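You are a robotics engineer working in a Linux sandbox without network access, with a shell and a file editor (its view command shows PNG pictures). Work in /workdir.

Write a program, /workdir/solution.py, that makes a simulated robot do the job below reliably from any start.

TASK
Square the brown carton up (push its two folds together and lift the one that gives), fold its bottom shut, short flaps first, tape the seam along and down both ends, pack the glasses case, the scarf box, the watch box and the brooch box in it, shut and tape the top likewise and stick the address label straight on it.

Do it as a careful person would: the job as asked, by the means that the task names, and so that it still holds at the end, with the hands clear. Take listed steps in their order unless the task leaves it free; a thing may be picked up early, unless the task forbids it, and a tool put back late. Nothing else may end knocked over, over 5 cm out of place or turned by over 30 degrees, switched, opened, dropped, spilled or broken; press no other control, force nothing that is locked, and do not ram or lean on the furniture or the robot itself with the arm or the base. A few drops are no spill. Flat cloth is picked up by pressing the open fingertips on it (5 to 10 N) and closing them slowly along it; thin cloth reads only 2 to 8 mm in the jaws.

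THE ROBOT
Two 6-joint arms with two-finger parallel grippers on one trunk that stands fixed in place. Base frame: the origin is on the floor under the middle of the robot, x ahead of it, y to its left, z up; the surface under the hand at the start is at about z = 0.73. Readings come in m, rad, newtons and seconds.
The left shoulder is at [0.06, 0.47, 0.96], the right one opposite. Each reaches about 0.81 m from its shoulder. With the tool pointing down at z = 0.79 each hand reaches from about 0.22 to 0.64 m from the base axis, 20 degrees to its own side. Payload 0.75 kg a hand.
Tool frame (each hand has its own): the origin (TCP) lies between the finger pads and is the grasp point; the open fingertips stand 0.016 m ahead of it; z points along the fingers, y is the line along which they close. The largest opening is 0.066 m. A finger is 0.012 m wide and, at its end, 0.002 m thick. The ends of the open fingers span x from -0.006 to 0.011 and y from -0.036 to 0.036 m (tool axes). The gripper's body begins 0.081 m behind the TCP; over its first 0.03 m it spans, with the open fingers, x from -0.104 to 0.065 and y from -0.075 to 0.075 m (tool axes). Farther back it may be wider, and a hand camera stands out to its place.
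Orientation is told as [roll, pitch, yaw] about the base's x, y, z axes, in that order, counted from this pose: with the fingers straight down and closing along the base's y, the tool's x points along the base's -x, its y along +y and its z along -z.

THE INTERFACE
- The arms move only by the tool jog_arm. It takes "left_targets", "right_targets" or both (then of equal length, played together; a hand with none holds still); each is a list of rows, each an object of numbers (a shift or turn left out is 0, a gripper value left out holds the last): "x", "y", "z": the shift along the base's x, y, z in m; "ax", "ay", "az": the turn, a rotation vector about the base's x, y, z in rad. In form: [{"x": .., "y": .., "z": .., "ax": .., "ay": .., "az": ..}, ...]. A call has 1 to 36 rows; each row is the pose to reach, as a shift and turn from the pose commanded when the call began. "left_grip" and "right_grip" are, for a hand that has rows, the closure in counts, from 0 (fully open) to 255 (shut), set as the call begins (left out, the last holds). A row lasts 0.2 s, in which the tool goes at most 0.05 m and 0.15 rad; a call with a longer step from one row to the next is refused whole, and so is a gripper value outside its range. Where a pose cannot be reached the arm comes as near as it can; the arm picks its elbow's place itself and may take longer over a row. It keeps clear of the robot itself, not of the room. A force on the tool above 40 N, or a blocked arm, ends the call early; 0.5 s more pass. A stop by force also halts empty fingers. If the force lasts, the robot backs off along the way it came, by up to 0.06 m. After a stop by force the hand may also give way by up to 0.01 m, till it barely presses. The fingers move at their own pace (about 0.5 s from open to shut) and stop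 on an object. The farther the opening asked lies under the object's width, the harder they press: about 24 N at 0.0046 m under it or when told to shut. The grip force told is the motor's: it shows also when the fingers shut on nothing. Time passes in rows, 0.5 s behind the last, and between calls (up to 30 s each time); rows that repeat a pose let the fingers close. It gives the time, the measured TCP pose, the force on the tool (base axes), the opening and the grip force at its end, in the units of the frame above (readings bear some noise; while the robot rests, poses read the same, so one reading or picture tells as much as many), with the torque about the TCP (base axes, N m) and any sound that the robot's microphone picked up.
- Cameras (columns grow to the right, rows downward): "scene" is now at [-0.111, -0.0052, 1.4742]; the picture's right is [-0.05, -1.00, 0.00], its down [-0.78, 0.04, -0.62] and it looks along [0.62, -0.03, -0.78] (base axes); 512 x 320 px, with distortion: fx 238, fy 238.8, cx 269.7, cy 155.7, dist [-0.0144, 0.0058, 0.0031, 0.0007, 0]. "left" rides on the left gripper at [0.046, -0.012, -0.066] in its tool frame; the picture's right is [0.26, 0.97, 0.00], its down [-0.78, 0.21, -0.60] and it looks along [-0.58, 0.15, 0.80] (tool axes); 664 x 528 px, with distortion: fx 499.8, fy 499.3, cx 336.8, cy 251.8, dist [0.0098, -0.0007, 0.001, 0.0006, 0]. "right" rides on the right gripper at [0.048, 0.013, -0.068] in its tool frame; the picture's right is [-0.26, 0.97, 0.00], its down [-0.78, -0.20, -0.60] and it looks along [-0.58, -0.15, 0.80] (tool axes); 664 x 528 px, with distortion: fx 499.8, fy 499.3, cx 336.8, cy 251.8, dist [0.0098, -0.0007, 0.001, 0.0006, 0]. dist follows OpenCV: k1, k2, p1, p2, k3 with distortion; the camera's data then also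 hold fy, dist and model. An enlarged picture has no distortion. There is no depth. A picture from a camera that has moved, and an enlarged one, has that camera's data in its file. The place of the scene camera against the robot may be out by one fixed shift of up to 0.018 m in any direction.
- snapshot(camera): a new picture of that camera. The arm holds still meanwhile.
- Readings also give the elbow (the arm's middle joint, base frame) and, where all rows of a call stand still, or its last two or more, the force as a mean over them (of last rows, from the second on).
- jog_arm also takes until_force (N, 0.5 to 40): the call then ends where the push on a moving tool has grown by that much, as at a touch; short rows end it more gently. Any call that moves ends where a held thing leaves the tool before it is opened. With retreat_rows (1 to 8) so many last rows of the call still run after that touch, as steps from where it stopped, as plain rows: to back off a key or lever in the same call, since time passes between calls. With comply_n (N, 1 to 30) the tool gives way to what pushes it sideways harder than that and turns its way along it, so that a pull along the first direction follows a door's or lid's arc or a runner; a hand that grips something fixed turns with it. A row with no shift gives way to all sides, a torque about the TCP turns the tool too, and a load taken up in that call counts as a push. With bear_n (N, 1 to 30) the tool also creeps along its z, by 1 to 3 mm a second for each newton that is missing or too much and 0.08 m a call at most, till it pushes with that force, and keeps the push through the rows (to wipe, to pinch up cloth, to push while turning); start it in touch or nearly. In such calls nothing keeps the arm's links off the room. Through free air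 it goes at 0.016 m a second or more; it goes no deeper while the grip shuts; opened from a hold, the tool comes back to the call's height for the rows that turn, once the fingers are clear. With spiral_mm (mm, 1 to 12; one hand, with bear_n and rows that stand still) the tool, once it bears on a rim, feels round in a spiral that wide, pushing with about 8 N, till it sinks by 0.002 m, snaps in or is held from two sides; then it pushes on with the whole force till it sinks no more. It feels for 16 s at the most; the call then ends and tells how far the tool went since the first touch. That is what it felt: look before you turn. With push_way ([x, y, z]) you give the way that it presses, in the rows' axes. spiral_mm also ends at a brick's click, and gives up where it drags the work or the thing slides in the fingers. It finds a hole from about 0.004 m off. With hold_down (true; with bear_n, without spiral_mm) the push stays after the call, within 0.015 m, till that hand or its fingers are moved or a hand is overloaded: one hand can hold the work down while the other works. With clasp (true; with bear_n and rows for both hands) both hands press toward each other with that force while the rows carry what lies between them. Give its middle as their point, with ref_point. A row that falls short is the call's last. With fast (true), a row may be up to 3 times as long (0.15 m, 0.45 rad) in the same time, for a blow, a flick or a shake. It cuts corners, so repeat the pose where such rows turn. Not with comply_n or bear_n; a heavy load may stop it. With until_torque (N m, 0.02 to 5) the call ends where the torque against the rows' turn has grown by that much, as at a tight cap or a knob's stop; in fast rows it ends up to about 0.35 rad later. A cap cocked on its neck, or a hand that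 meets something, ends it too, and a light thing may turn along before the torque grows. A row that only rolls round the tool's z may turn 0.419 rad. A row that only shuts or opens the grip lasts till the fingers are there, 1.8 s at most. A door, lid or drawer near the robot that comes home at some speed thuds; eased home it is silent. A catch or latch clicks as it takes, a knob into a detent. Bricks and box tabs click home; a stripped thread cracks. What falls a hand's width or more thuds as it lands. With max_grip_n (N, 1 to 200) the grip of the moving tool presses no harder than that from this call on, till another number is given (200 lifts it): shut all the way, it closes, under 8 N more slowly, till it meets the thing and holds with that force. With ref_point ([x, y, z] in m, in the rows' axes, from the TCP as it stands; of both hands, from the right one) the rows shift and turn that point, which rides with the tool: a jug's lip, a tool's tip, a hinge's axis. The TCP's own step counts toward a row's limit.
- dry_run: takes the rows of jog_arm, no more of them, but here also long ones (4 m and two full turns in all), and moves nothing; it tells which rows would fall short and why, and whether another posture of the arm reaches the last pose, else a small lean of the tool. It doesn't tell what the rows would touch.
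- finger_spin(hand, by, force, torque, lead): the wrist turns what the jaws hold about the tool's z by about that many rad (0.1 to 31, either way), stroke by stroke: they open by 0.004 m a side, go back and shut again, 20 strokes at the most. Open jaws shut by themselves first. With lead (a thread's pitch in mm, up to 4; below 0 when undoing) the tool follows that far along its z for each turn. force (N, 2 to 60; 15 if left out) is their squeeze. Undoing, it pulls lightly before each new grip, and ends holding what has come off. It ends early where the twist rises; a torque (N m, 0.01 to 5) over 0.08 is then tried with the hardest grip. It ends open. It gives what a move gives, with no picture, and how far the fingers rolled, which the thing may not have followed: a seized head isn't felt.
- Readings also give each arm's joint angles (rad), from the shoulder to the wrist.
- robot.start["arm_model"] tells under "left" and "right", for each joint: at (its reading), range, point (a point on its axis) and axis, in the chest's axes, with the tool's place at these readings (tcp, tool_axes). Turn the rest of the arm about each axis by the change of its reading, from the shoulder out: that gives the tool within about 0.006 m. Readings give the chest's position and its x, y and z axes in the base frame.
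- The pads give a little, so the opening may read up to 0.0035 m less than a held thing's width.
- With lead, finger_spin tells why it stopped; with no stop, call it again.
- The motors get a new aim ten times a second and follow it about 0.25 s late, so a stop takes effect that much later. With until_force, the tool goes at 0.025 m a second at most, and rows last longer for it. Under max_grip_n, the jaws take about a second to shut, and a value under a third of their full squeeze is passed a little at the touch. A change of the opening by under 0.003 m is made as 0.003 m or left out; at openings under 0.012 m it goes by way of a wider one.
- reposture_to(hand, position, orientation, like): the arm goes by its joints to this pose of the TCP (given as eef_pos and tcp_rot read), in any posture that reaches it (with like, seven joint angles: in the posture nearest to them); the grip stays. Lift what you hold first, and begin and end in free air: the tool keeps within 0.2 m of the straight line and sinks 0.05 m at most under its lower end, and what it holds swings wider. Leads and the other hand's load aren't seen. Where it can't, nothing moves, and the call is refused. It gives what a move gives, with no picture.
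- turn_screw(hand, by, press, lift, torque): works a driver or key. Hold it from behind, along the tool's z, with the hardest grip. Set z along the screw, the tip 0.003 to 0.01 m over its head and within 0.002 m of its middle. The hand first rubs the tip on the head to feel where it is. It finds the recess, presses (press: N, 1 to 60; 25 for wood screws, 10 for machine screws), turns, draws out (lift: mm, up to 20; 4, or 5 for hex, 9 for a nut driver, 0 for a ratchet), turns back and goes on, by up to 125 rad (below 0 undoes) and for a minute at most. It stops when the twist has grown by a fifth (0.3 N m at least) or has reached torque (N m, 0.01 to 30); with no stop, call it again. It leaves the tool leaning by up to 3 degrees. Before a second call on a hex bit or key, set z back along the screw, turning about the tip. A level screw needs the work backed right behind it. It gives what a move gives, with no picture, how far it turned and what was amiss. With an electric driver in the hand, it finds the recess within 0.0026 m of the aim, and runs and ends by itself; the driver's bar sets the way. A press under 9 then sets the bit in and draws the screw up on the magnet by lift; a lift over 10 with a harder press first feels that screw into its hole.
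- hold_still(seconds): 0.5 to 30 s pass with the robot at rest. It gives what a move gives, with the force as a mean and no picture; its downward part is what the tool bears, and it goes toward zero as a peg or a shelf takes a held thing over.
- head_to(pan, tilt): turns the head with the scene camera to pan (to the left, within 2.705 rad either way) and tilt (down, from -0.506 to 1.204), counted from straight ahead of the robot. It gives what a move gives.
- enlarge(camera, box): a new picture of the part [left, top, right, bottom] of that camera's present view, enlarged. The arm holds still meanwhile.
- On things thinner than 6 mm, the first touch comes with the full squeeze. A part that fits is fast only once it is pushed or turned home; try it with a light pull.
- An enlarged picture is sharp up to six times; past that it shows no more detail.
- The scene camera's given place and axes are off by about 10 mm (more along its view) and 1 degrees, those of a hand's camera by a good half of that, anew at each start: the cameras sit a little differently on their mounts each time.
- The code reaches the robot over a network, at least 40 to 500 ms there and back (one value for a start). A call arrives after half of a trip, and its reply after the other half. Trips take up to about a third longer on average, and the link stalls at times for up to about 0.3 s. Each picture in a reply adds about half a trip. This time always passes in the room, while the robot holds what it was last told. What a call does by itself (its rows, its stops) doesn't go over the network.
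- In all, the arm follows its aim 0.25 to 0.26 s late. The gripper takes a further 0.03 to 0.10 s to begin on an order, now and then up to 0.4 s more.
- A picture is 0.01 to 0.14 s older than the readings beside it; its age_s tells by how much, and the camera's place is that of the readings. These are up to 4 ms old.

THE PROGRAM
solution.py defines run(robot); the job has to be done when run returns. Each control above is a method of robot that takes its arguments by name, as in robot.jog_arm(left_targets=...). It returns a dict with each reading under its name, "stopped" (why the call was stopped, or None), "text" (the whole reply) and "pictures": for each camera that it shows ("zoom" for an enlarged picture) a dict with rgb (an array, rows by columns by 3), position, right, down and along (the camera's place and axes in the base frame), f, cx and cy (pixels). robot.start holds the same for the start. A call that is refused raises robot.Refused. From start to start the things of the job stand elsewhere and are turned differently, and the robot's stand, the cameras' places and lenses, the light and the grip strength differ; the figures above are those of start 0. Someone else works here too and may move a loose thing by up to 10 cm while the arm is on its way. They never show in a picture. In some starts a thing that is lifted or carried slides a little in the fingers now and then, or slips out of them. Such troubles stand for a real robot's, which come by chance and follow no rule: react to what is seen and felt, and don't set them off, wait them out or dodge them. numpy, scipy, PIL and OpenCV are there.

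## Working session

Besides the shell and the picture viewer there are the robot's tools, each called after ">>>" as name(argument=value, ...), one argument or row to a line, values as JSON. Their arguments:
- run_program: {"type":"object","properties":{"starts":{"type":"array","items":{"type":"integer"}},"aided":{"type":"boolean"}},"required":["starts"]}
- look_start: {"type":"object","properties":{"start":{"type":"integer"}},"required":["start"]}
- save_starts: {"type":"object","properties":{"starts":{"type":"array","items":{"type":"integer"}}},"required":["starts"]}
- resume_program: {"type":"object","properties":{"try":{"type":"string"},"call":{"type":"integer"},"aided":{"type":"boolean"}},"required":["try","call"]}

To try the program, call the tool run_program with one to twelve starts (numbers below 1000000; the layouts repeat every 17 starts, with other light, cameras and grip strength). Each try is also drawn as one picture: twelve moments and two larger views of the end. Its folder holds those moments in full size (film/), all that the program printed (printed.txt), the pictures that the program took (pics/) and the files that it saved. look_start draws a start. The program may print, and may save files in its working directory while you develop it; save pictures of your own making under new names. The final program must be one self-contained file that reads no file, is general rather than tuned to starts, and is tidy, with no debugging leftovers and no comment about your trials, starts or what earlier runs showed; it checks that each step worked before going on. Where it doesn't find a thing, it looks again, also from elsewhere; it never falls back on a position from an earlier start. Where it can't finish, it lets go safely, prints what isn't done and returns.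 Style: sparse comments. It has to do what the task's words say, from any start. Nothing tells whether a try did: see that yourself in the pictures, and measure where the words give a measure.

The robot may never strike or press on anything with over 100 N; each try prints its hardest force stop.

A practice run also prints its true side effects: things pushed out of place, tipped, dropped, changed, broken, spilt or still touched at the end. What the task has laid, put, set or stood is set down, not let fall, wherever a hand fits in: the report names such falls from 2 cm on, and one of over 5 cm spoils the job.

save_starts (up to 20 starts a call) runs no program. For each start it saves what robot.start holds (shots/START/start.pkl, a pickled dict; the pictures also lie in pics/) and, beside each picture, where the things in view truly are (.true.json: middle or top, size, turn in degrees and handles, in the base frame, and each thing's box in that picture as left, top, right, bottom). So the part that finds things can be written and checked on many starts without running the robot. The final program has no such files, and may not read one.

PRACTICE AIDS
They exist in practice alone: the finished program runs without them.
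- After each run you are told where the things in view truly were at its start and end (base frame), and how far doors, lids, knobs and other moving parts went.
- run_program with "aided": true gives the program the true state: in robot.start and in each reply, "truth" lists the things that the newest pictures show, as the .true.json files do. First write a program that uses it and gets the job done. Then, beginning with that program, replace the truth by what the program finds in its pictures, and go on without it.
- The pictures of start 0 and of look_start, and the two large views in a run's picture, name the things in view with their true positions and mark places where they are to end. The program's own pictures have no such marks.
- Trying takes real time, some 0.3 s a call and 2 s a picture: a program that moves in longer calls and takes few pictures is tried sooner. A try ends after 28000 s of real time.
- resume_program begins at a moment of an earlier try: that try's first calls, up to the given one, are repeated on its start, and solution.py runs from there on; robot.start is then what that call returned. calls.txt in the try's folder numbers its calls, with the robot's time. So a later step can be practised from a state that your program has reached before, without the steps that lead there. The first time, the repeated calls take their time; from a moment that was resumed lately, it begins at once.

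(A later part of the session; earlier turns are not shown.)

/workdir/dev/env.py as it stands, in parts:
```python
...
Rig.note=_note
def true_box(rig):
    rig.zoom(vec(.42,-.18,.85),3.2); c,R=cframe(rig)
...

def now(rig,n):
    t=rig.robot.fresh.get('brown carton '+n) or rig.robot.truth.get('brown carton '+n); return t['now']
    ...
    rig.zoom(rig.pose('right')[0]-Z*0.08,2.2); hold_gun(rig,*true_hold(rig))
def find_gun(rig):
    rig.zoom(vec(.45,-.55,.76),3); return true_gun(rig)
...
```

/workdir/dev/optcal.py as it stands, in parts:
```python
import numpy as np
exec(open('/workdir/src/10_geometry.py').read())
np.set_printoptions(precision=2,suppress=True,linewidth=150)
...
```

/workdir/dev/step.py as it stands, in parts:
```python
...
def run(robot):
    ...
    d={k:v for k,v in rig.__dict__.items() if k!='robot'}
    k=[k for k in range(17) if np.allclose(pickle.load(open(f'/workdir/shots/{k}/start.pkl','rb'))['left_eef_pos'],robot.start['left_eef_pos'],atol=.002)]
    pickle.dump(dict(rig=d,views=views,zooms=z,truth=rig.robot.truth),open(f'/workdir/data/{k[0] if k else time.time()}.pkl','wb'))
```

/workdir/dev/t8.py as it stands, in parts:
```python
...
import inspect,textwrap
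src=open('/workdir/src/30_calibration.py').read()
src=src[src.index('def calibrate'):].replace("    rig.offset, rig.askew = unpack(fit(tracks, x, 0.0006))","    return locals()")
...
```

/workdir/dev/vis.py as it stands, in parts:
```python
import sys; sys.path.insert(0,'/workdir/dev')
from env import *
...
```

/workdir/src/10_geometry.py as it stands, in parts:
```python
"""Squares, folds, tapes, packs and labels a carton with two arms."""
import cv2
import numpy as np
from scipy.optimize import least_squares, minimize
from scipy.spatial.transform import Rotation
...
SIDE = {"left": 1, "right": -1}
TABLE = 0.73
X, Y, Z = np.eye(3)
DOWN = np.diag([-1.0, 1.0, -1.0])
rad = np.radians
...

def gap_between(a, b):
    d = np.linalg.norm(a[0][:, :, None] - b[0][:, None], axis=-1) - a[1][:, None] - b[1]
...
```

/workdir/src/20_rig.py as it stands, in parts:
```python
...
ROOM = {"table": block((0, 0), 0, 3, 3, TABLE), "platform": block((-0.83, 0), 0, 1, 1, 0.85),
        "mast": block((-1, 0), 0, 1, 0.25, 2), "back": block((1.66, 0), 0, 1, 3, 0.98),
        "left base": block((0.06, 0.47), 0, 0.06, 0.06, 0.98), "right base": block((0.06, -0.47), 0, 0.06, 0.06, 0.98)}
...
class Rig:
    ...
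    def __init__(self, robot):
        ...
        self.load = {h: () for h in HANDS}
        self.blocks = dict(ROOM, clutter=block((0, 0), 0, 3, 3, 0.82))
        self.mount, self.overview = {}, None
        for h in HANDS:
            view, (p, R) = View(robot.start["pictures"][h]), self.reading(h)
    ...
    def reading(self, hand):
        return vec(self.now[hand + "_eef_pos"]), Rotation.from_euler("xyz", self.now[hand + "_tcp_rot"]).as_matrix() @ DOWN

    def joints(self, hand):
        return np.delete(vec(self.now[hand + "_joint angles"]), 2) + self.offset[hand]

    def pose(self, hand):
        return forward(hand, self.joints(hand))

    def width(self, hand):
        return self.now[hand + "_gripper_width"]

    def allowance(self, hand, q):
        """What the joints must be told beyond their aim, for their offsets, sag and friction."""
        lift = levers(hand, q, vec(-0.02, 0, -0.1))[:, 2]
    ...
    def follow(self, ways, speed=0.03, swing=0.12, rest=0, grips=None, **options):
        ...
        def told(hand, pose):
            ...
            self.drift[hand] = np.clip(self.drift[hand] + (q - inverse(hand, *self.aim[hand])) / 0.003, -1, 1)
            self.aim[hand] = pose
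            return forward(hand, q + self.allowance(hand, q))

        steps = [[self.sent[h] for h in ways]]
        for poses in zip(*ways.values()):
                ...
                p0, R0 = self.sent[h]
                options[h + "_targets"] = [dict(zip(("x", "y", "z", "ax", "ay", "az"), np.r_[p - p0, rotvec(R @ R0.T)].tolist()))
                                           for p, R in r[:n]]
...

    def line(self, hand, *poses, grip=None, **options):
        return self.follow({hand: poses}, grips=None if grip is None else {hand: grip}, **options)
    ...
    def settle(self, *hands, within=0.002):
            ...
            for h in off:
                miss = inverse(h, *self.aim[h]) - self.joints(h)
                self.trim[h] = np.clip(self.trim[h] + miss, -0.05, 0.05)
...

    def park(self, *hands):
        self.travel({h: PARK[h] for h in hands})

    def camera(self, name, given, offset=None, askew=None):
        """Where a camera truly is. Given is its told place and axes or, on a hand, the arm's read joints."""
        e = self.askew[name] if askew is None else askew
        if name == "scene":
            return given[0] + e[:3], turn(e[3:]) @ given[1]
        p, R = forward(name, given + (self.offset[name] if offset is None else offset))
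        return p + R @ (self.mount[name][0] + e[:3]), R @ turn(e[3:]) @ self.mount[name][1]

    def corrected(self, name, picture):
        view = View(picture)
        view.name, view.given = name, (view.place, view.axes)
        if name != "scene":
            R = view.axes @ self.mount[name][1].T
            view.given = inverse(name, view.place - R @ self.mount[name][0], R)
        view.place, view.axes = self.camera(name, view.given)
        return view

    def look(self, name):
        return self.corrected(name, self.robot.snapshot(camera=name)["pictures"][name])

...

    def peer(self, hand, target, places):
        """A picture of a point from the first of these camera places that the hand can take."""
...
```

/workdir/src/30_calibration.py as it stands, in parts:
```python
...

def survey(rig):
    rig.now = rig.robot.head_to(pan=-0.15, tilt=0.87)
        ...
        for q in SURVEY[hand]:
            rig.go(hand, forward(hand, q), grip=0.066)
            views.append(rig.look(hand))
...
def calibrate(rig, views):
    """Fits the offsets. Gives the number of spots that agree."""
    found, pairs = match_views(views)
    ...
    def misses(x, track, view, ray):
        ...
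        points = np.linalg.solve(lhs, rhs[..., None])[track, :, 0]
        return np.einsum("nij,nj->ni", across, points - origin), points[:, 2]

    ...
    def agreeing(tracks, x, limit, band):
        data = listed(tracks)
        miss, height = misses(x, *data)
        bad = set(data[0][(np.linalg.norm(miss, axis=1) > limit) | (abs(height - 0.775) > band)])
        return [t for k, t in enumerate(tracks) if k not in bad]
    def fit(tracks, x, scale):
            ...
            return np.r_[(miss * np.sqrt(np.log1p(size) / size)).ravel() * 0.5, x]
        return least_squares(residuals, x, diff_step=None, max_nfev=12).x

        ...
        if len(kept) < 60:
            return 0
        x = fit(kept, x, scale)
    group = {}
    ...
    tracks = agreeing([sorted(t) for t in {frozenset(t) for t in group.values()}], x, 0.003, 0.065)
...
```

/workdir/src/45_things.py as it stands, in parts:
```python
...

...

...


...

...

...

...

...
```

View /workdir/v/a.png

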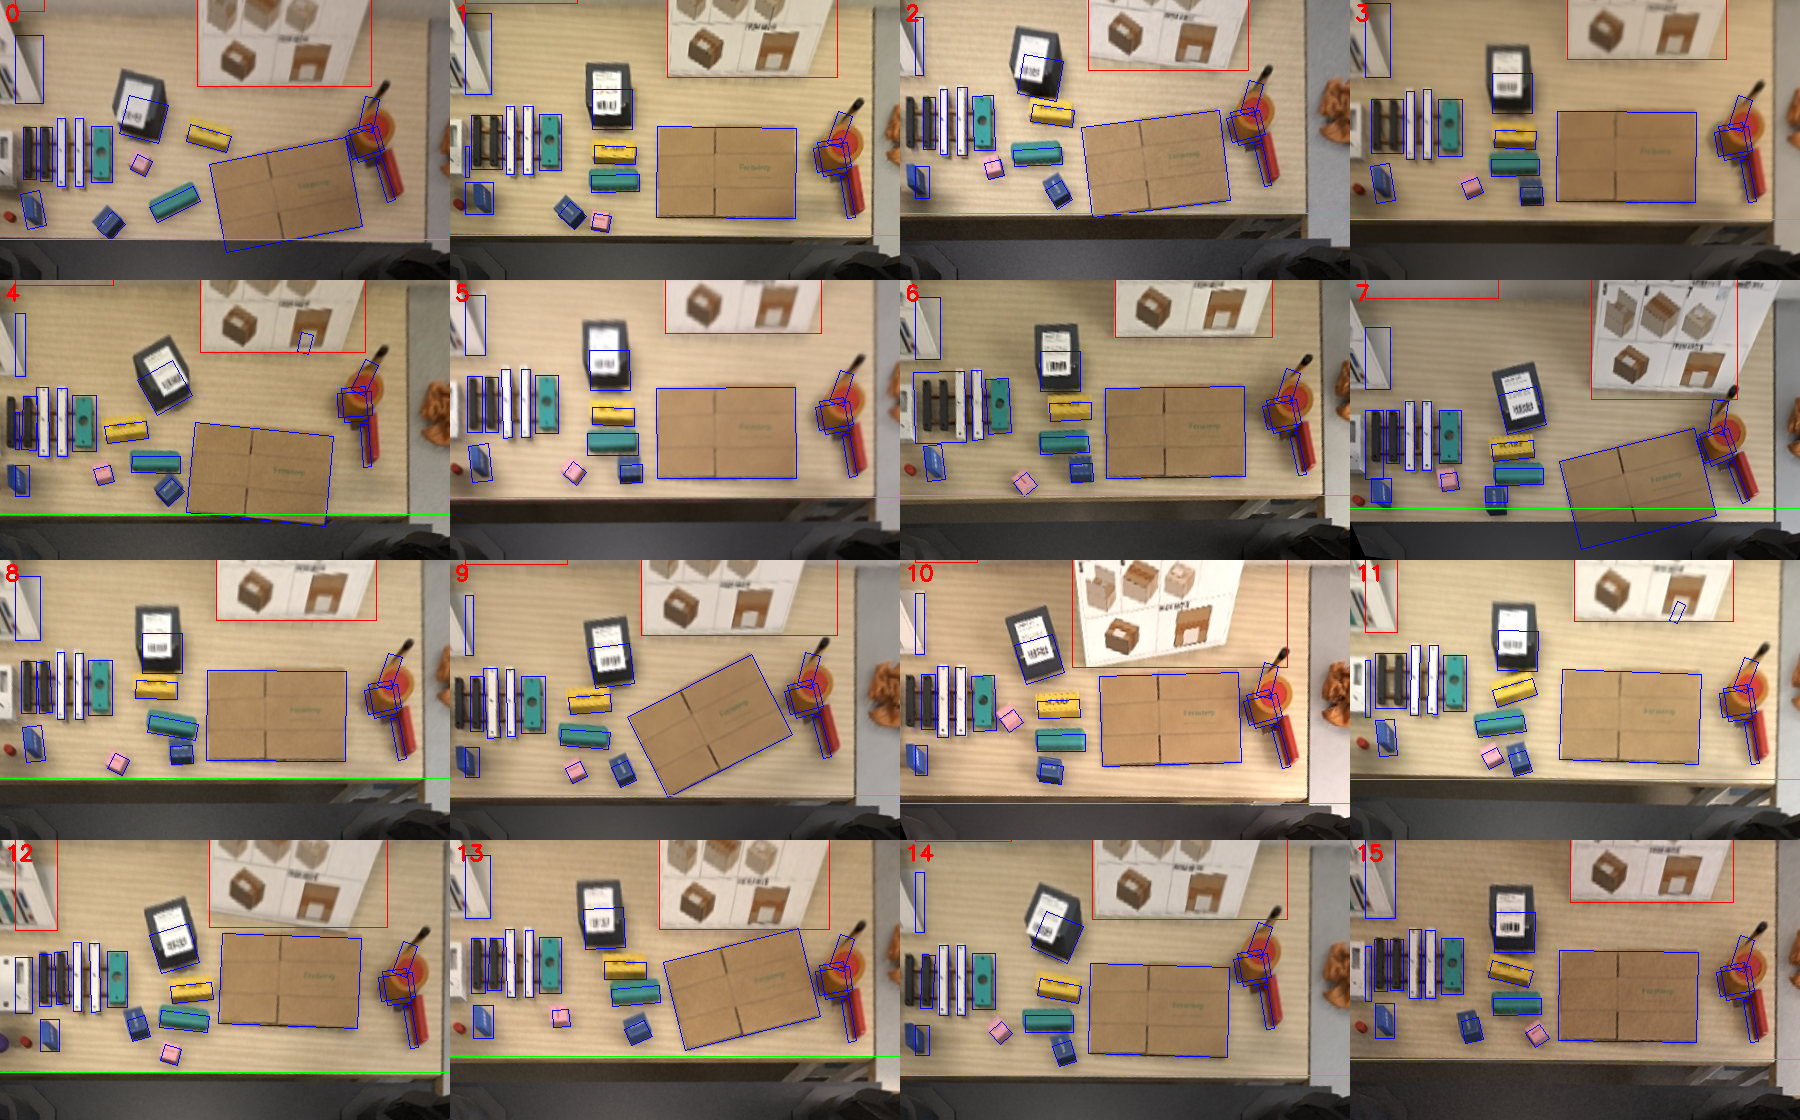

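```bash
cd /workdir
python3 - <<'E'
s=open('src/20_rig.py').read()
s=s.replace('''        self.mount, self.overview = {}, None
''','''        self.mount, self.overview, self.table_tint = {}, None, {}
        self.rise, self.edge = np.zeros(3), 0.2
''')
s=s.replace('''    def pose(self, hand):
        return forward(hand, self.joints(hand))
''','''    def pose(self, hand):
        p, R = forward(hand, self.joints(hand))
        return p + self.rise, R

    def tip(self, hand):
        p, R = self.pose(hand)
        return p + 0.016 * R[:, 2]
''')
s=s.replace('''            self.aim[hand] = pose
            return forward(hand, q + self.allowance(hand, q))
''','''            self.aim[hand] = pose
            p, R = forward(hand, q + self.allowance(hand, q))
            return p - self.rise, R
''')
s=s.replace("miss = inverse(h, *self.aim[h]) - self.joints(h)","miss = inverse(h, *self.aim[h]) - inverse(h, *self.pose(h))")
s=s.replace("return given[0] + e[:3], turn","return given[0] + e[:3] + self.rise, turn").replace("return p + R @ (self.mount[name][0] + e[:3]), R @","return p + R @ (self.mount[name][0] + e[:3]) + self.rise, R @")
s=s.replace('''"mast": block((-1, 0), 0, 1, 0.25, 2), "back": block((1.66, 0), 0, 1, 3, 0.98),''','''"mast": block((-1, 0), 0, 1, 0.25, 2),''')
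s=s.replace('''self.blocks = dict(ROOM, clutter=block((0, 0), 0, 3, 3, 0.82))''','''self.blocks = dict(ROOM, unseen=block((0, 0), 0, 3, 3, 0.82), back=block((1.66, 0), 0, 1, 3, 0.98))''')
s=s.replace('''    def park(self, *hands):
        self.travel({h: PARK[h] for h in hands})
''','''    def park(self, *hands):
        away = {h: PARK[h] for h in hands if norm(self.aim[h][0] - PARK[h][0]) > 0.03}
        if away:
            self.travel(away)

    def withdraw(self, *hands):
        """Lets go and backs the hands away along their fingers and upward, as far as they easily can."""
        for h in hands:
            self.adopt(h)
            self.unsure.add(h)
            self.load[h], self.weight[h] = (), (0.0, np.zeros(3))
            p, R = self.aim[h]
            away = max(((p - R[:, 2] * back + Z * up, R) for back, up in ((0.05, 0.04), (0.07, 0), (0, 0.06), (0.03, 0))),
                       key=lambda pose: min(slack(h, pose), 0.02))
            with contextlib.suppress(Failed):
                self.grip(h, min(self.width(h) + 0.012, 0.066), max_grip_n=200)
                self.line(h, away, speed=0.015)
        self.park(*hands)

    def others(self, *names):
        return [b for name, b in self.blocks.items() if name not in names]
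''')
s=s.replace('''    def peer(self''','''    def glances(self, point, times, free=()):
        """Ever wider pictures of a place, then with the free hands out of the way, then from these hands."""
        yield self.zoom(point, times)
        yield self.zoom(point, times * 0.65)
        if free:
            self.park(*free)
            yield self.zoom(point, times * 0.8)
            yield self.zoom(point, 1.8)
        for hand in free:
            view = self.peer(hand, point, [point + vec(dx, SIDE[hand] * dy, up) for dx, dy, up in
                                           ((0, 0.15, 0.33), (-0.1, 0.25, 0.3), (-0.15, 0, 0.3))])
            self.park(hand)
            if view:
                yield view

    def search(self, what, spot, point, times, free=()):
        for view in self.glances(point, times, free):
            found = spot(view)
            if found:
                return found
        raise Failed(f"the {what} is not seen as it should be")

    def peer(self''')
open('src/20_rig.py','w').write(s)
s=open('src/10_geometry.py').read()
s=s.replace('import cv2\n','import contextlib\n\nimport cv2\n').replace(', minimize','')
s=s.replace('''def gap_between(''','''def hand_points(opening):
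    fingers = [(0.002 + sx * (0.007 + 0.3 * d), sy * (opening / 2 + 0.001 + 0.4 * d), 0.016 - d, 0.001)
               for d in (0, 0.012, 0.025, 0.04, 0.055) for sx in (-1, 0, 1) for sy in (-1, 1)]
    return np.vstack([fingers, HAND_BALLS[HAND_BALLS[:, 2] < -0.06]])


def clearance(hand, pose, blocks, points=hand_points(FULL)):
    centres, radii = balls(hand, inverse(hand, *pose))
    centres = np.vstack([pose[0] + points[:, :3] @ pose[1].T, centres[0, len(HAND_BALLS):]])
    return gap_to_blocks(centres, np.r_[points[:, 3], radii[len(HAND_BALLS):]], blocks)


def gap_between(''').replace('TABLE = 0.73\n','TABLE = 0.73\nFULL = 0.066\n')
open('src/10_geometry.py','w').write(s)
s=open('src/30_calibration.py').read()
s=s.replace('"""Fits the offsets. Gives the number of spots that agree."""','"""Fits the offsets. Gives the places of the spots that agree."""')
s=s.replace("points - origin), points[:, 2]","points - origin), points").replace("miss, height = misses(x, *data)","miss, points = misses(x, *data)").replace("abs(height - 0.775)","abs(points[:, 2] - 0.775)")
s=s.replace("            return 0\n","            return None\n").replace(", diff_step=None","")
a=s.index("    rig.offset, rig.askew = unpack(fit(")
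s=s[:a]+'''    x = fit(tracks, x, 0.0006)
    rig.offset, rig.askew = unpack(x)
    realign(rig, views)
    return misses(x, *listed(tracks))[1]


def realign(rig, views):
    for h in HANDS:
        rig.aim[h] = rig.pose(h)
    for view in views + [rig.overview]:
        view.place, view.axes = rig.camera(view.name, view.given)


def level(rig, views, spots, tops):
    """Raises the frame so that the spots on these blocks' tops are as high as they should be."""
    errors = []
    for top in tops:
        local = (spots - vec(top[0], top[1], top[5])) @ rz(top[2])
        errors += list(local[(abs(local) < (top[3], top[4], 0.012)).all(1), 2])
    if len(errors) > 20:
        rig.rise = -Z * np.median(errors)
        realign(rig, views)
'''
open('src/30_calibration.py','w').write(s)

s=open('src/45_things.py').read()
s=s.replace('''        return evidence(rig, view, [name])
''','''        return evidence(rig, view, [name], ["table", "carton", "white"])
''')
s=s.replace('''    def block(self):
        if self.name in ITEMS:
            return block(self.middle, self.yaw, self.length / 2, self.width / 2, TABLE + self.height)
        return block(self.middle + heading(self.yaw) * 0.026, self.yaw, 0.06, 0.06, TABLE + self.height)
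''','''    def block(self):
        return block(self.middle, self.yaw, self.length / 2, self.width / 2, TABLE + self.height)

    def blocks(self):
        if self.name in ITEMS:
            return {self.name: self.block()}
        return {self.name: self.block(), "feeder": block(self.middle + heading(self.yaw) * 0.026, self.yaw, 0.06, 0.06, TABLE + self.height)}
''')
s=s.replace('''    def block(self):
        return block(self.centre, self.yaw, (LONG + abs(self.rise @ self.left)) / 2 + BOARD, WALL / 2 + FLAP, TABLE + self.rise[2] + 2 * BOARD)
''','''    def blocks(self):
        half = (LONG + abs(self.rise @ self.left)) / 2 + BOARD
        return dict.fromkeys(CARTON, block(self.centre, self.yaw, half, WALL / 2 + FLAP, TABLE + self.rise[2] + 2 * BOARD))

    def skin(self):
        """Points on its end walls and along its upper ridge."""
        return vec([self.middle + self.left * a * LONG / 2 + self.rise * t + self.axis * s * (WALL / 2 + FLAP) + Z * BOARD
                    for s in np.linspace(-1, 1, 10) for a, t in [(a, t) for a in (-1, 1) for t in (0, 0.2, 0.4, 0.7, 1)] + [(0, 0), (0, 1)]])
''')
s=s.replace('ITEMS = list(SIZES)[:4]\n','ITEMS = list(SIZES)[:4]\nCARTON = "carton", "flaps"\n')
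s=s.replace('return Item(guess.name, x, x[2]), likeness','return Item(guess.name, x, wrap(x[2], np.pi)), likeness')
a=s.index('def spot_sleeve'); b=s.index('def spot_box')
s=s[:a]+'''def spot_sleeve(rig, view, angles):
    def shape(x):
        return Sleeve(x, x[2], max(x[3], FLAT) if angle > FLAT else FLAT).parts()

    found = carton_evidence(rig, view)
    for angle in angles:
        for p in patches(view, found, TABLE + SHORT / 2 * np.sin(angle), 0.015)[:1]:
            x = fit([(view, found, shape)], (p[0], p[1] + SHORT / 2 * np.cos(angle), np.pi / 2, angle), (0.02, 0.02, 0.25, 0.25), 26)
            if min(likeness(view, found, shape(x)) - vec(0.955, 0.35)) > 0:
                return Sleeve(x, x[2], max(x[3], FLAT) if angle > FLAT else FLAT)
    return None


'''+s[b:]
s=s.replace('CORNERS = vec','FLAT, SQUARE = rad(2), rad(90)\nCORNERS = vec')
s+='''

def keep(rig, thing):
    rig.blocks.update(thing.blocks())
    return thing


def find_sleeve(rig, point, angles, free=()):
    return keep(rig, rig.search("carton", lambda view: spot_sleeve(rig, view, angles), point, 2.6, free))


def find_box(rig, guess, flaps=(), free=()):
    return keep(rig, rig.search("carton", lambda view: spot_box(rig, [view], guess, list(flaps)), guess.at(0, 0, -0.03), 2.4, free))


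def find_item(rig, name, point=vec(0.43, 0.13, TABLE), free=()):
    rough = rig.search(name, lambda view: spot_item(rig, view, name), point, 3, free)
    return keep(rig, spot_item(rig, rig.zoom(rough.middle + Z * rough.height, 6), name) or rough)


def find_gun(rig, point=vec(0.45, -0.55, TABLE), free=()):
    return keep(rig, rig.search("tape gun", lambda view: spot_gun(rig, view), point, 3.2, free))


def apart(a, b):
    """How far a thing's outline has moved."""
    return norm(a.middle - b.middle) + 0.08 * abs(wrap(a.yaw - b.yaw, np.pi))


def approach(thing, hover, find, within=0.006):
    """Brings the hands over a thing and looks again, until it is still where they are."""
    for _ in range(4):
        hover(thing)
        before, thing = thing, find(thing)
        if apart(before, thing) < within:
            return thing
    raise Failed("the thing does not stay where it is seen")


def take_stock(rig):
    """Calibrates the arms and cameras, and finds everything on the table."""
    views, spots = [], None
    for shift in (0, 0.12):
        views += survey(rig, shift)
        spots = calibrate(rig, views)
        if spots is not None:
            break
    else:
        raise Failed("the cameras do not agree on what they see")
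    rig.table_tint = {name: table_tint([v for v in views if v.name == name]) for name in rig.askew}
    view = rig.zoom(vec(0.45, -0.02, TABLE), 1.7)
    rig.edge = table_edge(rig, view)
    sleeve = find_sleeve(rig, vec(0.43, -0.22, TABLE), (FLAT, SQUARE), HANDS)
    things = [rig.search(name, lambda v: spot_item(rig, v, name), vec(0.45, 0.13, TABLE), 2.8, HANDS) for name in SIZES]
    logo = block(sleeve.middle - sleeve.left * SHORT, sleeve.yaw, 0.075, 0.03, TABLE + 0.0135)
    level(rig, views + [view], spots, [logo] + [t.block() for t in things])
    things = [keep(rig, t) for t in things] + [find_sleeve(rig, sleeve.centre, (FLAT, SQUARE), HANDS), find_gun(rig, free=HANDS)]
    feeder = rig.blocks["feeder"]
    known = [p for t in things for p in t.parts()] + [slab(feeder, feeder[2], 0.125, 0.125, TABLE, feeder[5])]
    rig.blocks.update(spot_clutter(rig, view, known))
    del rig.blocks["unseen"], rig.blocks["back"]
    return things[-2:]
'''
s=s.replace("TABLE + 0.029), yaw\n","TABLE + 0.029), yaw\n        self.middle = self.origin + rz(yaw) @ vec(-0.17, 0.045, 0)\n")
s=s.replace("(*(guess.origin - rz(guess.yaw) @ vec(0.17, -0.045, 0))[:2], guess.yaw)","(*guess.middle[:2], guess.yaw)")
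open('src/45_things.py','w').write(s)
s=open('src/30_calibration.py').read()
s=s.replace("def survey(rig):","def survey(rig, shift):").replace("forward(hand, q), grip=0.066","forward(hand, q - shift * vec(0, 1, 0, 0, 0, 0)), grip=FULL")
open('src/30_calibration.py','w').write(s)
E
cat > src/50_carton.py <<'E'


# Handling the carton

HOLD = -0.05


def roomiest(hand, ways, enough=0.3):
    """Of several ways for a hand, the one that keeps its joints farthest from their ends."""
    def worth(way):
        q = vec([inverse(hand, *pose) for pose in way])
        jump = abs(np.diff(q, axis=0)).max() if len(q) > 1 else 0
        return min(min(slack(hand, pose) for pose in way), enough) - (jump > 2) - 0.02 * abs(q[:, 5]).max() * (enough > 0.2)
    return max(ways, key=worth)


def pusher(sleeve, angle, lean, push=0.0, press=0.0, clear=0.0, above=0.0):
    """The right hand with the sides of its fingers on the fold that rises."""
    left, a = sleeve.left, rad(angle)
    corner = sleeve.middle - left * (LONG / 2 + clear) + SHORT * (Z * np.sin(a) - left * np.cos(a)) + Z * (2 * BOARD + above)
    R = facing(slanted(-left, lean), left)
    return pressing("right", (corner - R @ vec(0.0095, 0, 0.005), R), unit(sleeve.middle + left * LONG / 2 - corner) * push - Z * press, corner)


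def stopper(sleeve, push=0.0, press=0.0, clear=0.0, above=0.0, tilt=28):
    """The left hand with its tips on the table, against the fold that stays down."""
    point = sleeve.middle + sleeve.left * (LONG / 2 + 0.002 + clear) + Z * (0.001 + above)
    R = facing(slanted(-sleeve.left, tilt), -sleeve.axis)
    return pressing("left", tip_at(point, R), -sleeve.left * push - Z * press, point)


def room_to_square(rig, sleeve):
    """The least gap between the other things and the hands or the carton, if it is squared here."""
    others = rig.others("table", *CARTON)
    upright = clasping(sleeve.middle + Z * 0.11, sleeve.left, LONG / 2 + 0.04, -Z, np.eye(3), 0 * Z)
    reach = [slack("left", stopper(sleeve, clear=0.014, above=0.1)), *[slack(h, upright[h]) for h in HANDS],
             *[slack("right", pusher(sleeve, *at)) for at in ((2, -7), (135, 41), (82, 20, 0, 0, 0, 0.07))]]
    return min((min(reach) - 0.08) * 0.1, clearance("left", stopper(sleeve, clear=0.01), others, hand_points(0)),
               clearance("right", pusher(sleeve, 2, -7, clear=0.01), others, hand_points(0.035)),
               *[gap_to_blocks(Sleeve(sleeve.middle, sleeve.yaw, rad(a)).skin(), 0, others) for a in (2, 20, 45, 90, 135)],
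               (sleeve.middle[0] - rig.edge - 0.09) * 0.2, (0.3 - abs(sleeve.yaw - np.pi / 2)) * 0.1)


def better_place(rig, sleeve):
    """Where the flat carton can be dragged straight, with more room to square it; None if it has enough."""
    room, others = room_to_square(rig, sleeve), rig.others("table", *CARTON)
    if room > 0.003:
        return None
    least = min(gap_to_blocks(sleeve.skin(), 0, [b for b in others if b is not ROOM["platform"]]), 0.004) - 0.002
    best, score = None, room + 0.002
    for move in itertools.product(np.arange(-0.06, 0.15, 0.02), np.arange(-0.06, 0.09, 0.015), rad(np.arange(-24, 25, 6))):
        def stage(t):
            return Sleeve(sleeve.middle + t * vec(move[0], move[1], 0), sleeve.yaw + t * move[2], FLAT)

        cost = 0.04 * apart(sleeve, stage(1))
        if 0.012 - cost > score and all(gap_to_blocks(stage(t).skin(), 0, [b for b in others if b is not ROOM["platform"]]) > least
                                        for t in (1, 0.25, 0.5, 0.75)):
            worth = min(room_to_square(rig, stage(1)), 0.012) - cost
            if worth > score:
                best, score = stage(1), worth
    return best


def drag(rig, sleeve, target):
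    """Moves the flat carton with the fingertips of both hands pressed on it."""
    def hands(s, up=0.0, press=0.0):
        out = {}
        for hand, along, tilt in (("left", 0.08, 12), ("right", -0.15, 0)):
            point = s.middle + s.left * along + s.axis * 0.03 + Z * (0.008 + up)
            out[hand] = pressing(hand, tip_at(point, facing(slanted(-s.left, tilt), SIDE[hand] * s.axis * -1)), -Z * press, point)
        return out

    sleeve = approach(sleeve, lambda s: rig.travel(hands(s, 0.05), grips=dict.fromkeys(HANDS, 0.02)),
                      lambda s: find_sleeve(rig, s.centre, [FLAT], HANDS))
    rig.lead([hands(sleeve, 0.012)], speed=0.02)
    rig.settle(*HANDS)
    rig.lead([hands(sleeve), hands(sleeve, 0, 5)], speed=0.008, rest=1)
    stages = [Sleeve(sleeve.middle + (target.middle - sleeve.middle) * t, sleeve.yaw + (target.yaw - sleeve.yaw) * t, FLAT)
              for t in np.linspace(0, 1, 6)]
    rig.lead([hands(s, 0, 5) for s in stages], speed=0.008, rest=3)
    rig.note("dragged")
    rig.lead([hands(target), hands(target, 0.06)], speed=0.015)


def raise_walls(rig, sleeve):
    """Pushes the two folds together and lifts the right one until the walls stand."""
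    def hands(s, above):
        return {"left": stopper(s, clear=0.01, above=above), "right": pusher(s, np.degrees(s.angle), -7, clear=0.01, above=above)}

    s = approach(sleeve, lambda s: rig.travel(hands(s, 0.07), grips={"left": 0, "right": 0.035}),
                 lambda s: find_sleeve(rig, s.centre, [s.angle], HANDS))
    angle = np.degrees(s.angle)
    rig.lead([hands(s, 0.02)])
    rig.settle(*HANDS)
    push = np.interp(angle, (2, 30), (11, 5))
    rig.follow({"left": [stopper(s, clear=0.01), stopper(s, 0, 7), stopper(s, push - 1, 7)],
                "right": [pusher(s, angle, -7, clear=0.01), pusher(s, angle, -7), pusher(s, angle, -7, push)]}, speed=0.008, rest=1)
    steps = [(max(a, angle), lean, min(f, push)) for a, lean, f in ((7, -7, 11), (12, -7, 10), (20, -7, 8), (30, -3, 6))]
    rig.follow({"left": [stopper(s, step[2], 7) for step in steps], "right": [pusher(s, *step) for step in steps]}, speed=0.008)
    rig.note("raised")
    if norm(rig.tip("left") - rig.tip("right")) > 0.403 and angle < 25:
        raise Failed("the folds do not give")
    rig.follow({"left": [stopper(s, 3, 6), stopper(s, 2, 3), stopper(s, 1, 0, -0.002, 0.012, 34), stopper(s, 1, 0, 0.001, 0.022, 40)],
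                "right": [pusher(s, max(a, angle), lean, f) for a, lean, f in ((45, 6, 5), (60, 14, 5), (75, 22, 5), (88, 28, 4.5))]}, speed=0.012)
    rig.line("right", pusher(s, 90, 29, 2, 4))
    rig.line("left", stopper(s, 0, 0, 0.03, 0.04, 40), stopper(s, 0, 0, 0.1, 0.14, 40), stopper(s, 0, 0, 0.2, 0.2))
    return s


def overbend(rig, sleeve, seconds):
    """Bends the walls past square for a while, so that they spring back to square."""
    def at(angle, *more, **options):
        return pusher(sleeve, angle, 25 + (angle - 72) / 4, *more, **options)

    rig.line("right", *[at(a, 2, 4) for a in (100, 110, 120, 128, 135)], speed=0.015, rest=2)
    rig.note("overbent")
    rig.robot.hold_still(seconds=seconds)
    rig.line("right", *[at(a, above=0.016 * min(1, (135 - a) / 25)) for a in (125, 110, 95, 85)], at(82, clear=0.04, above=0.07), speed=0.02)


def square_up(rig, sleeve):
    seconds, drags = 8, 0
    for _ in range(7):
        try:
            if sleeve.angle > rad(85):
                return sleeve
            target = sleeve.angle == FLAT and drags < 2 and better_place(rig, sleeve)
            if target:
                drags += 1
                drag(rig, sleeve, target)
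            elif sleeve.angle < rad(65):
                overbend(rig, raise_walls(rig, sleeve), seconds)
            else:
                angle, seconds = np.degrees(sleeve.angle), min(2 * seconds, 30)
                rig.go("right", pusher(sleeve, angle, 22, clear=0.02, above=0.04), grip=0.035)
                rig.line("right", pusher(sleeve, angle, 22, clear=0.008), pusher(sleeve, angle + 3, 23, 1, 4), speed=0.01)
                overbend(rig, sleeve, seconds)
                if seconds == 30:
                    return find_sleeve(rig, sleeve.centre, [SQUARE], HANDS)
            angles = (FLAT,) if target else (SQUARE, rad(35), FLAT)
        except Failed as trouble:
            print("Squaring again:", trouble)
            rig.withdraw(*HANDS)
            angles = FLAT, rad(35), SQUARE
        sleeve = find_sleeve(rig, sleeve.centre, angles, HANDS)
        rig.note(f"sleeve {np.degrees(sleeve.angle):.0f}")
    raise Failed("the carton does not open")


def clasping(centre, n, half, side, roll, offset, push=0.0):
    """Both hands' tips on two opposite walls: the shut left hand is the pivot, the open right one does the turning."""
    R = facing(n, roll @ side)
    axes = {"left": facing(slanted(heading(rad(-75)) - n, 76), -Z), "right": turn(R[:, 1] * -rad(14) * R[2, 0]) @ R}
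    out = {}
    for hand, R in axes.items():
        point, inward = centre + SIDE[hand] * n * half + roll @ offset, -SIDE[hand] * n
        corner = R @ vec(0.0025, 0, 0) + inward * 0.0075 * abs(inward @ R[:, 0])
        out[hand] = pressing(hand, tip_at(point - corner, R), inward * push, point)
    return out


def clasp(rig, thing, find, grasp, half, offset, target, target_axis, angle, lift):
    """Takes the carton between the hands, turns it about the line between them and sets it down.

    Grasp gives the carton's centre and the way to the left hand."""
    def hands(centre, n, gap, roll, push=0.0):
        return clasping(centre, n, half + gap, Z if abs(angle) > 2 else -Z, turn(n * roll), offset, push)

    def hover(thing):
        centre, n = grasp(thing)
        rig.travel(hands(centre + Z * 0.04, n, 0.035, 0), grips={"left": 0, "right": 0.06})

    push = 6
    middle, axis = grasp(approach(thing, hover, find))
    rig.lead([hands(middle, axis, 0.015, 0)], speed=0.02)
    rig.settle(*HANDS)
    rig.lead([hands(middle, axis, 0, 0, push)], speed=0.008, rest=1)
    rig.note("clasped")
    top = vec(target[0], target[1], lift)
    steps = [hands(middle + Z * 0.03, axis, 0, 0, push)]
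    for t in np.linspace(0, 1, 1 + int(abs(angle) / rad(10)))[1:]:
        s = min(1, 0.3 + 0.7 * abs(angle) * t / rad(30))
        steps.append(hands(middle + (top - middle) * s, unit(axis + (target_axis - axis) * min(1, 2 * t)), 0, angle * t, push))
    rig.lead(steps, speed=0.02, swing=0.1, rest=1)
    rig.note("turned")
    rig.lead([hands(target, target_axis, 0, angle, push)], speed=0.012, rest=1)
    rig.note("down")
    rig.lead([hands(target, target_axis, 0.012, angle)], speed=0.01)
    rig.lead([hands(target + Z * 0.04, target_axis, 0.05, angle)])


def stand_on_top(rig, sleeve, place):
    """Stands the squared carton on its top flaps, with its long side from left to right."""
    clasp(rig, sleeve, lambda s: find_sleeve(rig, s.centre, [SQUARE], HANDS), lambda s: (s.centre, s.left), LONG / 2 + BOARD, Z * 0.02,
          vec(place[0], place[1], TABLE + FLAP + WALL / 2), Y, np.pi / 2, 0.91)
    return find_box(rig, Box(place, np.pi / 2, TABLE + FLAP + WALL + 0.001), free=HANDS)


def turn_over(rig, box, place):
    clasp(rig, box, lambda b: find_box(rig, b, free=HANDS), lambda b: (b.at(0, 0, -WALL / 2), b.across), SHORT / 2 + BOARD, -Z * 0.022,
          place.at(0, 0, 0.003 - WALL / 2), place.across, -np.pi, 0.925)
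    return find_box(rig, place, free=HANDS)


def flap_way(hand, hinge, inward, arc, fingers, opening=FULL, side=1):
    """Poses that lead the leading fingertip round a hinge: (angle from upright, radius, force).

    The finger is on the flap's outside for side 1 and on its inside for side -1."""
    ways = []
    for sign in (1, -1):
        R = facing(fingers, sign * np.cross(Z, inward))
        finger = R @ vec(0.003, (opening / 2 + 0.001) * np.sign(R[:, 1] @ inward), 0.016)
        way = []
        for angle, radius, force in arc:
            out, onward = Z * np.cos(rad(angle)) + inward * np.sin(rad(angle)), inward * np.cos(rad(angle)) - Z * np.sin(rad(angle))
            point = hinge + out * radius - onward * BOARD * (side > 0)
            way.append(pressing(hand, (point - finger, R), onward * force * side, point))
        ways.append(way)
    return roomiest(hand, ways)


def splay_long_flaps(rig, box):
    """Bends both long flaps outward, so that the hand fits between them. Their edges need not slide on the fingers."""
    def ways(box):
        out = {}
        for hand, tilt in (("left", 35), ("right", 25)):
            tips = [FLAP * heading(-rad(a)) - 0.018 * heading(-rad(max(a, tilt + 5))) for a in (-12, 0, 15, 30, 45, 60, 72, 82)]
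            arc = [(np.degrees(bearing(t)), norm(t), 1.5 * (i > 1)) for i, t in enumerate(tips)]
            out[hand] = flap_way(hand, box.at(0, SIDE[hand] * SHORT / 2), -SIDE[hand] * box.across, arc,
                                 slanted(-SIDE[hand] * box.across, tilt), 0.045, -1)
        return out

    def hover(box):
        rig.travel({h: (w[0][0] - w[0][1][:, 2] * 0.05, w[0][1]) for h, w in ways(box).items()}, grips=dict.fromkeys(HANDS, 0.045))

    for _ in range(3):
        box = approach(box, hover, lambda b: find_box(rig, b, (1, 3), HANDS))
        rig.settle(*HANDS)
        rig.follow(ways(box), speed=0.012, rest=2)
        rig.note("splayed")
        rig.robot.hold_still(seconds=8)
        rig.follow({h: [w[-2], w[-3], (w[-3][0] + Z * 0.07, w[-3][1])] for h, w in ways(box).items()}, speed=0.015)
        keep(rig, box.bent(0, -45))
        rig.park(*HANDS)
        box = find_box(rig, box.bent(0, -35), (1, 3), HANDS)
        if box.flaps[1::2].max() < -25:
            return box
    raise Failed("the long flaps do not stay apart")


def fold_short_flaps(rig, box, packed):
    """Both short flaps at once, so that the carton stays put, and well past flat, so that they stay down."""
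    depth, aside, opening = (124, 0.03, 0) if packed else (138, 0, FULL)
    arc = [(-18, 0.11, 0) if packed else (-35, 0.075, 0), (-15, 0.055, 0)]
    arc += [(a, 0.045, 2) for a in range(0, depth - 4, 15)] + [(depth, 0.045, 5)]

    def ways(box):
        box = box.near_yaw(rad(130))
        fingers = {h: slanted(-SIDE[h] * box.along, 40) for h in HANDS}
        if packed:
            fingers = {"left": slanted(box.across - 0.5 * box.along, 38), "right": slanted(box.along, 8)}
        return {h: flap_way(h, box.at(SIDE[h] * LONG / 2, aside, -0.004), -SIDE[h] * box.along, arc, fingers[h], opening) for h in HANDS}

    def hover(box):
        rig.travel({h: w[0] for h, w in ways(box).items()}, grips=dict.fromkeys(HANDS, opening))

    for _ in range(2):
        box = approach(box, hover, lambda b: find_box(rig, b, free=HANDS))
        rig.follow({h: w[1:2] for h, w in ways(box).items()})
        rig.settle(*HANDS)
        rig.follow({h: w[2:] for h, w in ways(box).items()}, speed=0.01, rest=2)
        rig.note("bent")
        rig.robot.hold_still(seconds=10)
        rig.follow({h: [(w[-1][0] + Z * 0.05, w[-1][1]), (w[0][0] + Z * 0.03, w[0][1])] for h, w in ways(box).items()}, speed=0.02)
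        box = find_box(rig, Box(box.middle, box.yaw, box.rim, (75, box.flaps[1], 75, box.flaps[3])), (0, 2), HANDS)
        rig.note(f"shorts {box.flaps.round()}")
        if box.flaps[::2].min() > 40:
            return Box(box.middle, box.yaw, box.rim, (80, box.flaps[1], 80, box.flaps[3]))
    raise Failed("the short flaps do not stay down")


def slide(rig, box, target, flap):
    """Pinches an upright flap, given by the way from the middle to it, and slides the carton to the target."""
    def way(box):
        stages = [Box(box.middle + (target.middle - box.middle) * t, box.yaw + wrap(target.yaw - box.yaw) * t, box.rim)
                  for t in np.linspace(0, 1, 10)]
        return roomiest("right", [[(b.at(flap[0] * (LONG + BOARD) / 2, flap[1] * (SHORT + BOARD) / 2, FLAP - 0.022),
                                    facing(-Z, sign * (b.across if flap[0] else b.along))) for b in stages] for sign in (1, -1)])

    def hover(box):
        p, R = way(box)[0]
        rig.go("right", (p + Z * 0.06, R), grip=0.05)

    for _ in range(3):
        box = approach(box, hover, lambda b: find_box(rig, b, free=["right"]))
        rig.line("right", way(box)[0], speed=0.02)
        rig.settle("right")
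        rig.grip("right", 0, max_grip_n=200)
        rig.line("right", *[(p + Z * 0.003, R) for p, R in way(box)], speed=0.012, swing=0.08)
        rig.settle("right")
        rig.note("swung")
        rig.grip("right", 0.04)
        rig.shift("right", Z * 0.06)
        box = find_box(rig, Box(target.middle, target.yaw, box.rim, box.flaps), free=["right"])
        if apart(box, target) < 0.016:
            return box
    raise Failed("the carton does not follow the hand")


def on_seam(box, along, across=0.0, up=0.0, force=0 * Z):
    """The open left hand with its fingertips astride the seam."""
    way = unit(box.along - box.across)
    point = box.at(along, across, BOARD + 0.004 + up)
    return pressing("left", tip_at(point, facing(slanted(way, 42), -way)), force, point)


def fold_long_flaps(rig, box, along=-0.025):
    """The left hand folds its flap while the right one holds the short flaps down. Then the other flap follows,
    and the left hand ends up holding both."""
    def on_flap(angle, radius):
        return radius * np.sin(rad(angle)) - BOARD * np.cos(rad(angle)), radius * np.cos(rad(angle)) + BOARD * np.sin(rad(angle))

    def right(inward, up, push=1.5, press=0.0, along=along):
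        point = box.at(along, inward - SHORT / 2 - 0.008, up + 0.003)
        return pressing("right", tip_at(point, facing(slanted(box.across, 35), box.across)), box.across * push - Z * press, point)

    def left(inward, up, push=2.0, press=0.0):
        return on_seam(box, along, SHORT / 2 + 0.031 - inward, up - BOARD, -box.across * push - Z * press)

    def wedge(back, up, push=0.0):
        point = box.at(0, SHORT / 2 - 0.004 - back, up)
        return pressing("right", tip_at(point, facing(slanted(box.across, 56), -box.across)), box.across * push, point)

    def hover(seen):
        nonlocal box
        box = seen
        rig.travel({"left": left(*outside), "right": wedge(0.05, 0.11)}, grips=dict.fromkeys(HANDS, FULL))

    splayed = box.flaps[1::2].min() < -15
    outside = (-0.085 if splayed else -0.035, 0.055, 0)
    arc = [on_flap(a, 0.07) for a in (-45, -30, -15, 0, 15, 30, 44)[0 if splayed else 2:]]
    box = approach(box.near_yaw(0), hover, lambda b: find_box(rig, b, free=HANDS))
    rig.line("right", wedge(0.012, 0.04), speed=0.02)
    rig.settle(*HANDS)
    rig.line("right", wedge(0.008, 0), wedge(0.002, -0.018), speed=0.01, rest=1)
    rig.note("wedged")
    rig.follow({"left": [left(*s) for s in arc], "right": [wedge(0.002, -0.018, 2 * (i > 0)) for i in range(len(arc))]}, speed=0.012)
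    rig.follow({"left": [left(*arc[-1], 3, 1.5)], "right": [wedge(0.002, -0.018, 3)]}, rest=12)
    rig.grip("right", 0.02)
    rig.note("left half")
    rig.follow({"left": [left(*on_flap(a, 0.07), 1, 2) for a in (52, 60, 68)],
                "right": [wedge(0.015, -0.01), wedge(0.04, 0.005), wedge(0.075, 0.028)]}, speed=0.012)
    rig.follow({"left": [left(*on_flap(a, 0.07), 0, f) for a, f in ((76, 3), (85, 5), (90, 8))],
                "right": [wedge(0.11, 0.06), wedge(0.14, 0.09), wedge(0.17, 0.12)]}, speed=0.012)
    rig.note("left flat")
    if rig.tip("left")[2] > box.rim + 0.02:
        raise Failed("the first long flap does not go down")
    box = find_box(rig, Box(box.middle, box.yaw, box.rim, (90, 90, 90, box.flaps[3])), [3])
    rig.go("right", right(*outside), grip=FULL)
    rig.line("left", left(0.065, BOARD, 0, 8), speed=0.01)
    rig.line("right", *[right(*s) for s in arc], speed=0.012)
    rig.line("right", *[right(*on_flap(a, 0.062), *more) for a, *more in ((60, 1, 2, 0.0), (75, 0.5, 4, 0.03), (90, 0, 9, 0.055))],
             speed=0.012, rest=3)
    rig.note("folded")
    box = find_box(rig, box.bent(90, 90))
    rig.line("left", left(0.07, BOARD + 0.004, 0, 3), on_seam(box, HOLD + 0.015, 0.02, 0.005, -box.across - Z * 2),
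             on_seam(box, HOLD, 0, 0.004, -box.across - Z * 2), speed=0.01, rest=1)
    rig.settle("left", within=0.006)
    rig.line("left", on_seam(box, HOLD, force=-Z * 9), speed=0.01, rest=1)
    rig.line("right", right(0.06, 0.04, 0, 0, 0.055), right(-0.03, 0.08, 0, 0, 0.055))
    rig.note("held")
    return find_box(rig, box)
E
python3 - <<'E'
s=open('/workdir/src/20_rig.py').read()
s=s.replace('''    def line(self''','''    def lead(self, steps, **options):
        return self.follow({h: [step[h] for step in steps] for h in HANDS}, **options)

    def line(self''')
open('/workdir/src/20_rig.py','w').write(s)
s=open('/workdir/src/10_geometry.py').read()
s=s.replace('import contextlib\n','import contextlib\nimport itertools\n')
open('/workdir/src/10_geometry.py','w').write(s)
s=open('/workdir/src/70_pack.py').read()
a=s.index('def hand_points'); b=s.index('def fits')
s=s[:a]+s[b:]
open('/workdir/src/70_pack.py','w').write(s)
s=open('/workdir/dev/env.py').read()
a=s.index('def true_box'); b=s.index('def now(')
s=s[:a]+s[b:]
for name in ('find_box','find_gun'):
    s=s.replace(f'def {name}(',f'def old_{name}(')
open('/workdir/dev/env.py','w').write(s)
E
cd dev && cat > dry.py <<'E'
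"""offline kinematic stand-in for the robot: checks reach, routes and clearance"""
import sys; sys.path.insert(0,'/workdir/dev')
from vis import *
import env
class Fake:
    class Refused(Exception): pass
    def __init__(s,k=1):
        s.start=pickle.load(open(f'/workdir/shots/{k}/start.pkl','rb')); s.r=dict(s.start); s.t=0; s.n=0; s.reset(); s.fresh=s.truth={}
        s.cmd={h:(vec(s.r[h+'_eef_pos']),Rotation.from_euler('xyz',s.r[h+'_tcp_rot']).as_matrix()@DOWN) for h in HANDS}
        for h in HANDS: s.put(h,s.cmd[h])
    def reset(s): s.low={h:9 for h in HANDS}; s.gap=9; s.room=(9,'')
    def put(s,h,pose):
        s.cmd[h]=pose; q=inverse(h,*pose); s.r[h+'_eef_pos']=pose[0]; s.r[h+'_tcp_rot']=Rotation.from_matrix(pose[1]@DOWN).as_euler('xyz'); s.r[h+'_joint angles']=np.insert(q,2,0)
    def reply(s): s.n+=1; return dict(s.r,stopped=None,text='',time=s.t)
    def jog_arm(s,**o):
        base=dict(s.cmd); n=max(len(o.get(h+'_targets',[])) for h in HANDS)
        for i in range(n):
            for h in HANDS:
                if h+'_targets' in o:
                    r=o[h+'_targets'][i]; s.put(h,(base[h][0]+vec(r['x'],r['y'],r['z']),turn(vec(r['ax'],r['ay'],r['az']))@base[h][1])); s.low[h]=min(s.low[h],slack(h,s.cmd[h]))
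            B=[balls(h,inverse(h,*s.cmd[h]),s.rig.load[h]) for h in HANDS]
            s.gap=min(s.gap,gap_between(*B)[0]); N=[k for k in s.rig.blocks if k not in s.skip]
            for h,b in zip(HANDS,B):
                if gap_to_blocks(*b,[s.rig.blocks[k] for k in N])[0]<s.room[0]: s.room=min((gap_to_blocks(*b,[s.rig.blocks[k]])[0],h[0]+':'+k) for k in N)
        s.t+=0.2*n+0.8; return s.reply()
    def hold_still(s,seconds): s.t+=seconds; return s.reply()
    def reposture_to(s,**o): return s.reply()
    skip=('table',)+CARTON
def layout(k):
    f=f'/workdir/data/lay{k}.pkl'
    if not os.path.exists(f):
        from t6 import mkrig
        d=data(k); r=mkrig(d); Zm=d['zooms']; T=d['truth']
        th={n:spot_item(r,Zm['label' if n[0]=='a' else 'items'],n) or Item(n,T[n]['centre'],rad(T[n]['yaw'])) for n in SIZES}; th['sleeve']=spot_sleeve(r,Zm['carton'],[FLAT]); th['gun']=spot_gun(r,Zm['gun'])
        B={}; [B.update(t.blocks()) for t in th.values()]; fb=B['feeder']
        B.update(spot_clutter(r,Zm['all'],[p for t in th.values() for p in t.parts()]+[slab(fb,fb[2],.125,.125,TABLE,fb[5])]))
        pickle.dump((th,B,r.edge),open(f,'wb'))
    return pickle.load(open(f,'rb'))
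def dry(k=1,quiet=False):
    f=Fake(k); rig=Rig(f); f.rig=rig; rig.things,B,rig.edge=layout(k); rig.log=[]
    def note(tag,*a,**k):
        rig.log.append((tag,f.low['left'],f.low['right'],f.gap,f.room))
        if not quiet: print(f'  {tag}: slack l {f.low["left"]:.2f} r {f.low["right"]:.2f} gap {f.gap*1000:.0f} room {f.room[0]*1000:.0f} {f.room[1]} t={f.t:.0f}')
        f.reset()
    rig.note=note; rig.settle=lambda *a,**k:None; env.find_box=lambda rig,box,*a,**k:keep(rig,box)
    rig.allowance=lambda h,q:0; rig.park(*HANDS); rig.blocks=dict(ROOM,**B); f.reset()
    return rig
def worst(rig):
    L=rig.log; rig.log=[]
    return ' | '.join(f'{n} {min(L,key=lambda l:l[i])[i]:.2f}@{min(L,key=lambda l:l[i])[0]}' for n,i in (('L',1),('R',2)))+f' | gap {min(l[3] for l in L)*1000:.0f} | room {min(l[4] for l in L)[0]*1000:.0f} {min(l[4] for l in L)[1]}@{min(L,key=lambda l:l[4])[0]}'
E
cat > t10.py <<'E'
from dry import *
for k in range(16):
    rig=dry(k,True); s=rig.things['sleeve']; t=time.time(); b=better_place(rig,s)
    print(k,s.middle[:2],round(deg(s.yaw)),'room',round(room_to_square(rig,s)*1000),b and (b.middle[:2],round(deg(b.yaw)),round(room_to_square(rig,b)*1000)),f'{time.time()-t:.1f}s')
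E
python3 t10.py
```

```text
0 [ 0.35  -0.173] 101 room -9 None 2.2s
1 [ 0.434 -0.142] 89 room 2 (array([ 0.394, -0.157]), 89, 9) 4.6s
2 [ 0.448 -0.082] 97 room -15 (array([ 0.388, -0.097]), 97, -2) 3.2s
3 [ 0.481 -0.144] 89 room -15 (array([ 0.441, -0.174]), 83, 12) 2.0s
4 [ 0.376 -0.094] 85 room -9 (array([ 0.376, -0.124]), 91, 6) 4.1s
5 [ 0.491 -0.143] 90 room -15 (array([ 0.451, -0.158]), 96, 10) 4.0s
6 [ 0.493 -0.14 ] 91 room -15 (array([ 0.453, -0.155]), 97, 9) 4.3s
7 [ 0.305 -0.181] 104 room -37 (array([ 0.325, -0.151]), 92, -6) 3.0s
8 [ 0.484 -0.143] 90 room -15 (array([ 0.424, -0.188]), 90, 8) 4.5s
9 [ 0.415 -0.103] 117 room -17 (array([ 0.395, -0.118]), 93, 4) 3.1s
10 [ 0.471 -0.124] 92 room -18 (array([ 0.411, -0.124]), 86, 1) 1.5s
11 [ 0.484 -0.155] 88 room -15 (array([ 0.444, -0.155]), 94, 13) 2.1s
12 [ 0.532 -0.184] 88 room -19 (array([ 0.472, -0.199]), 100, 2) 1.9s
13 [ 0.482 -0.192] 104 room -21 (array([ 0.422, -0.192]), 86, 6) 2.2s
14 [ 0.442 -0.091] 88 room -15 (array([ 0.402, -0.121]), 94, 6) 3.3s
15 [ 0.483 -0.148] 89 room -15 (array([ 0.443, -0.163]), 89, 11) 2.7s
```

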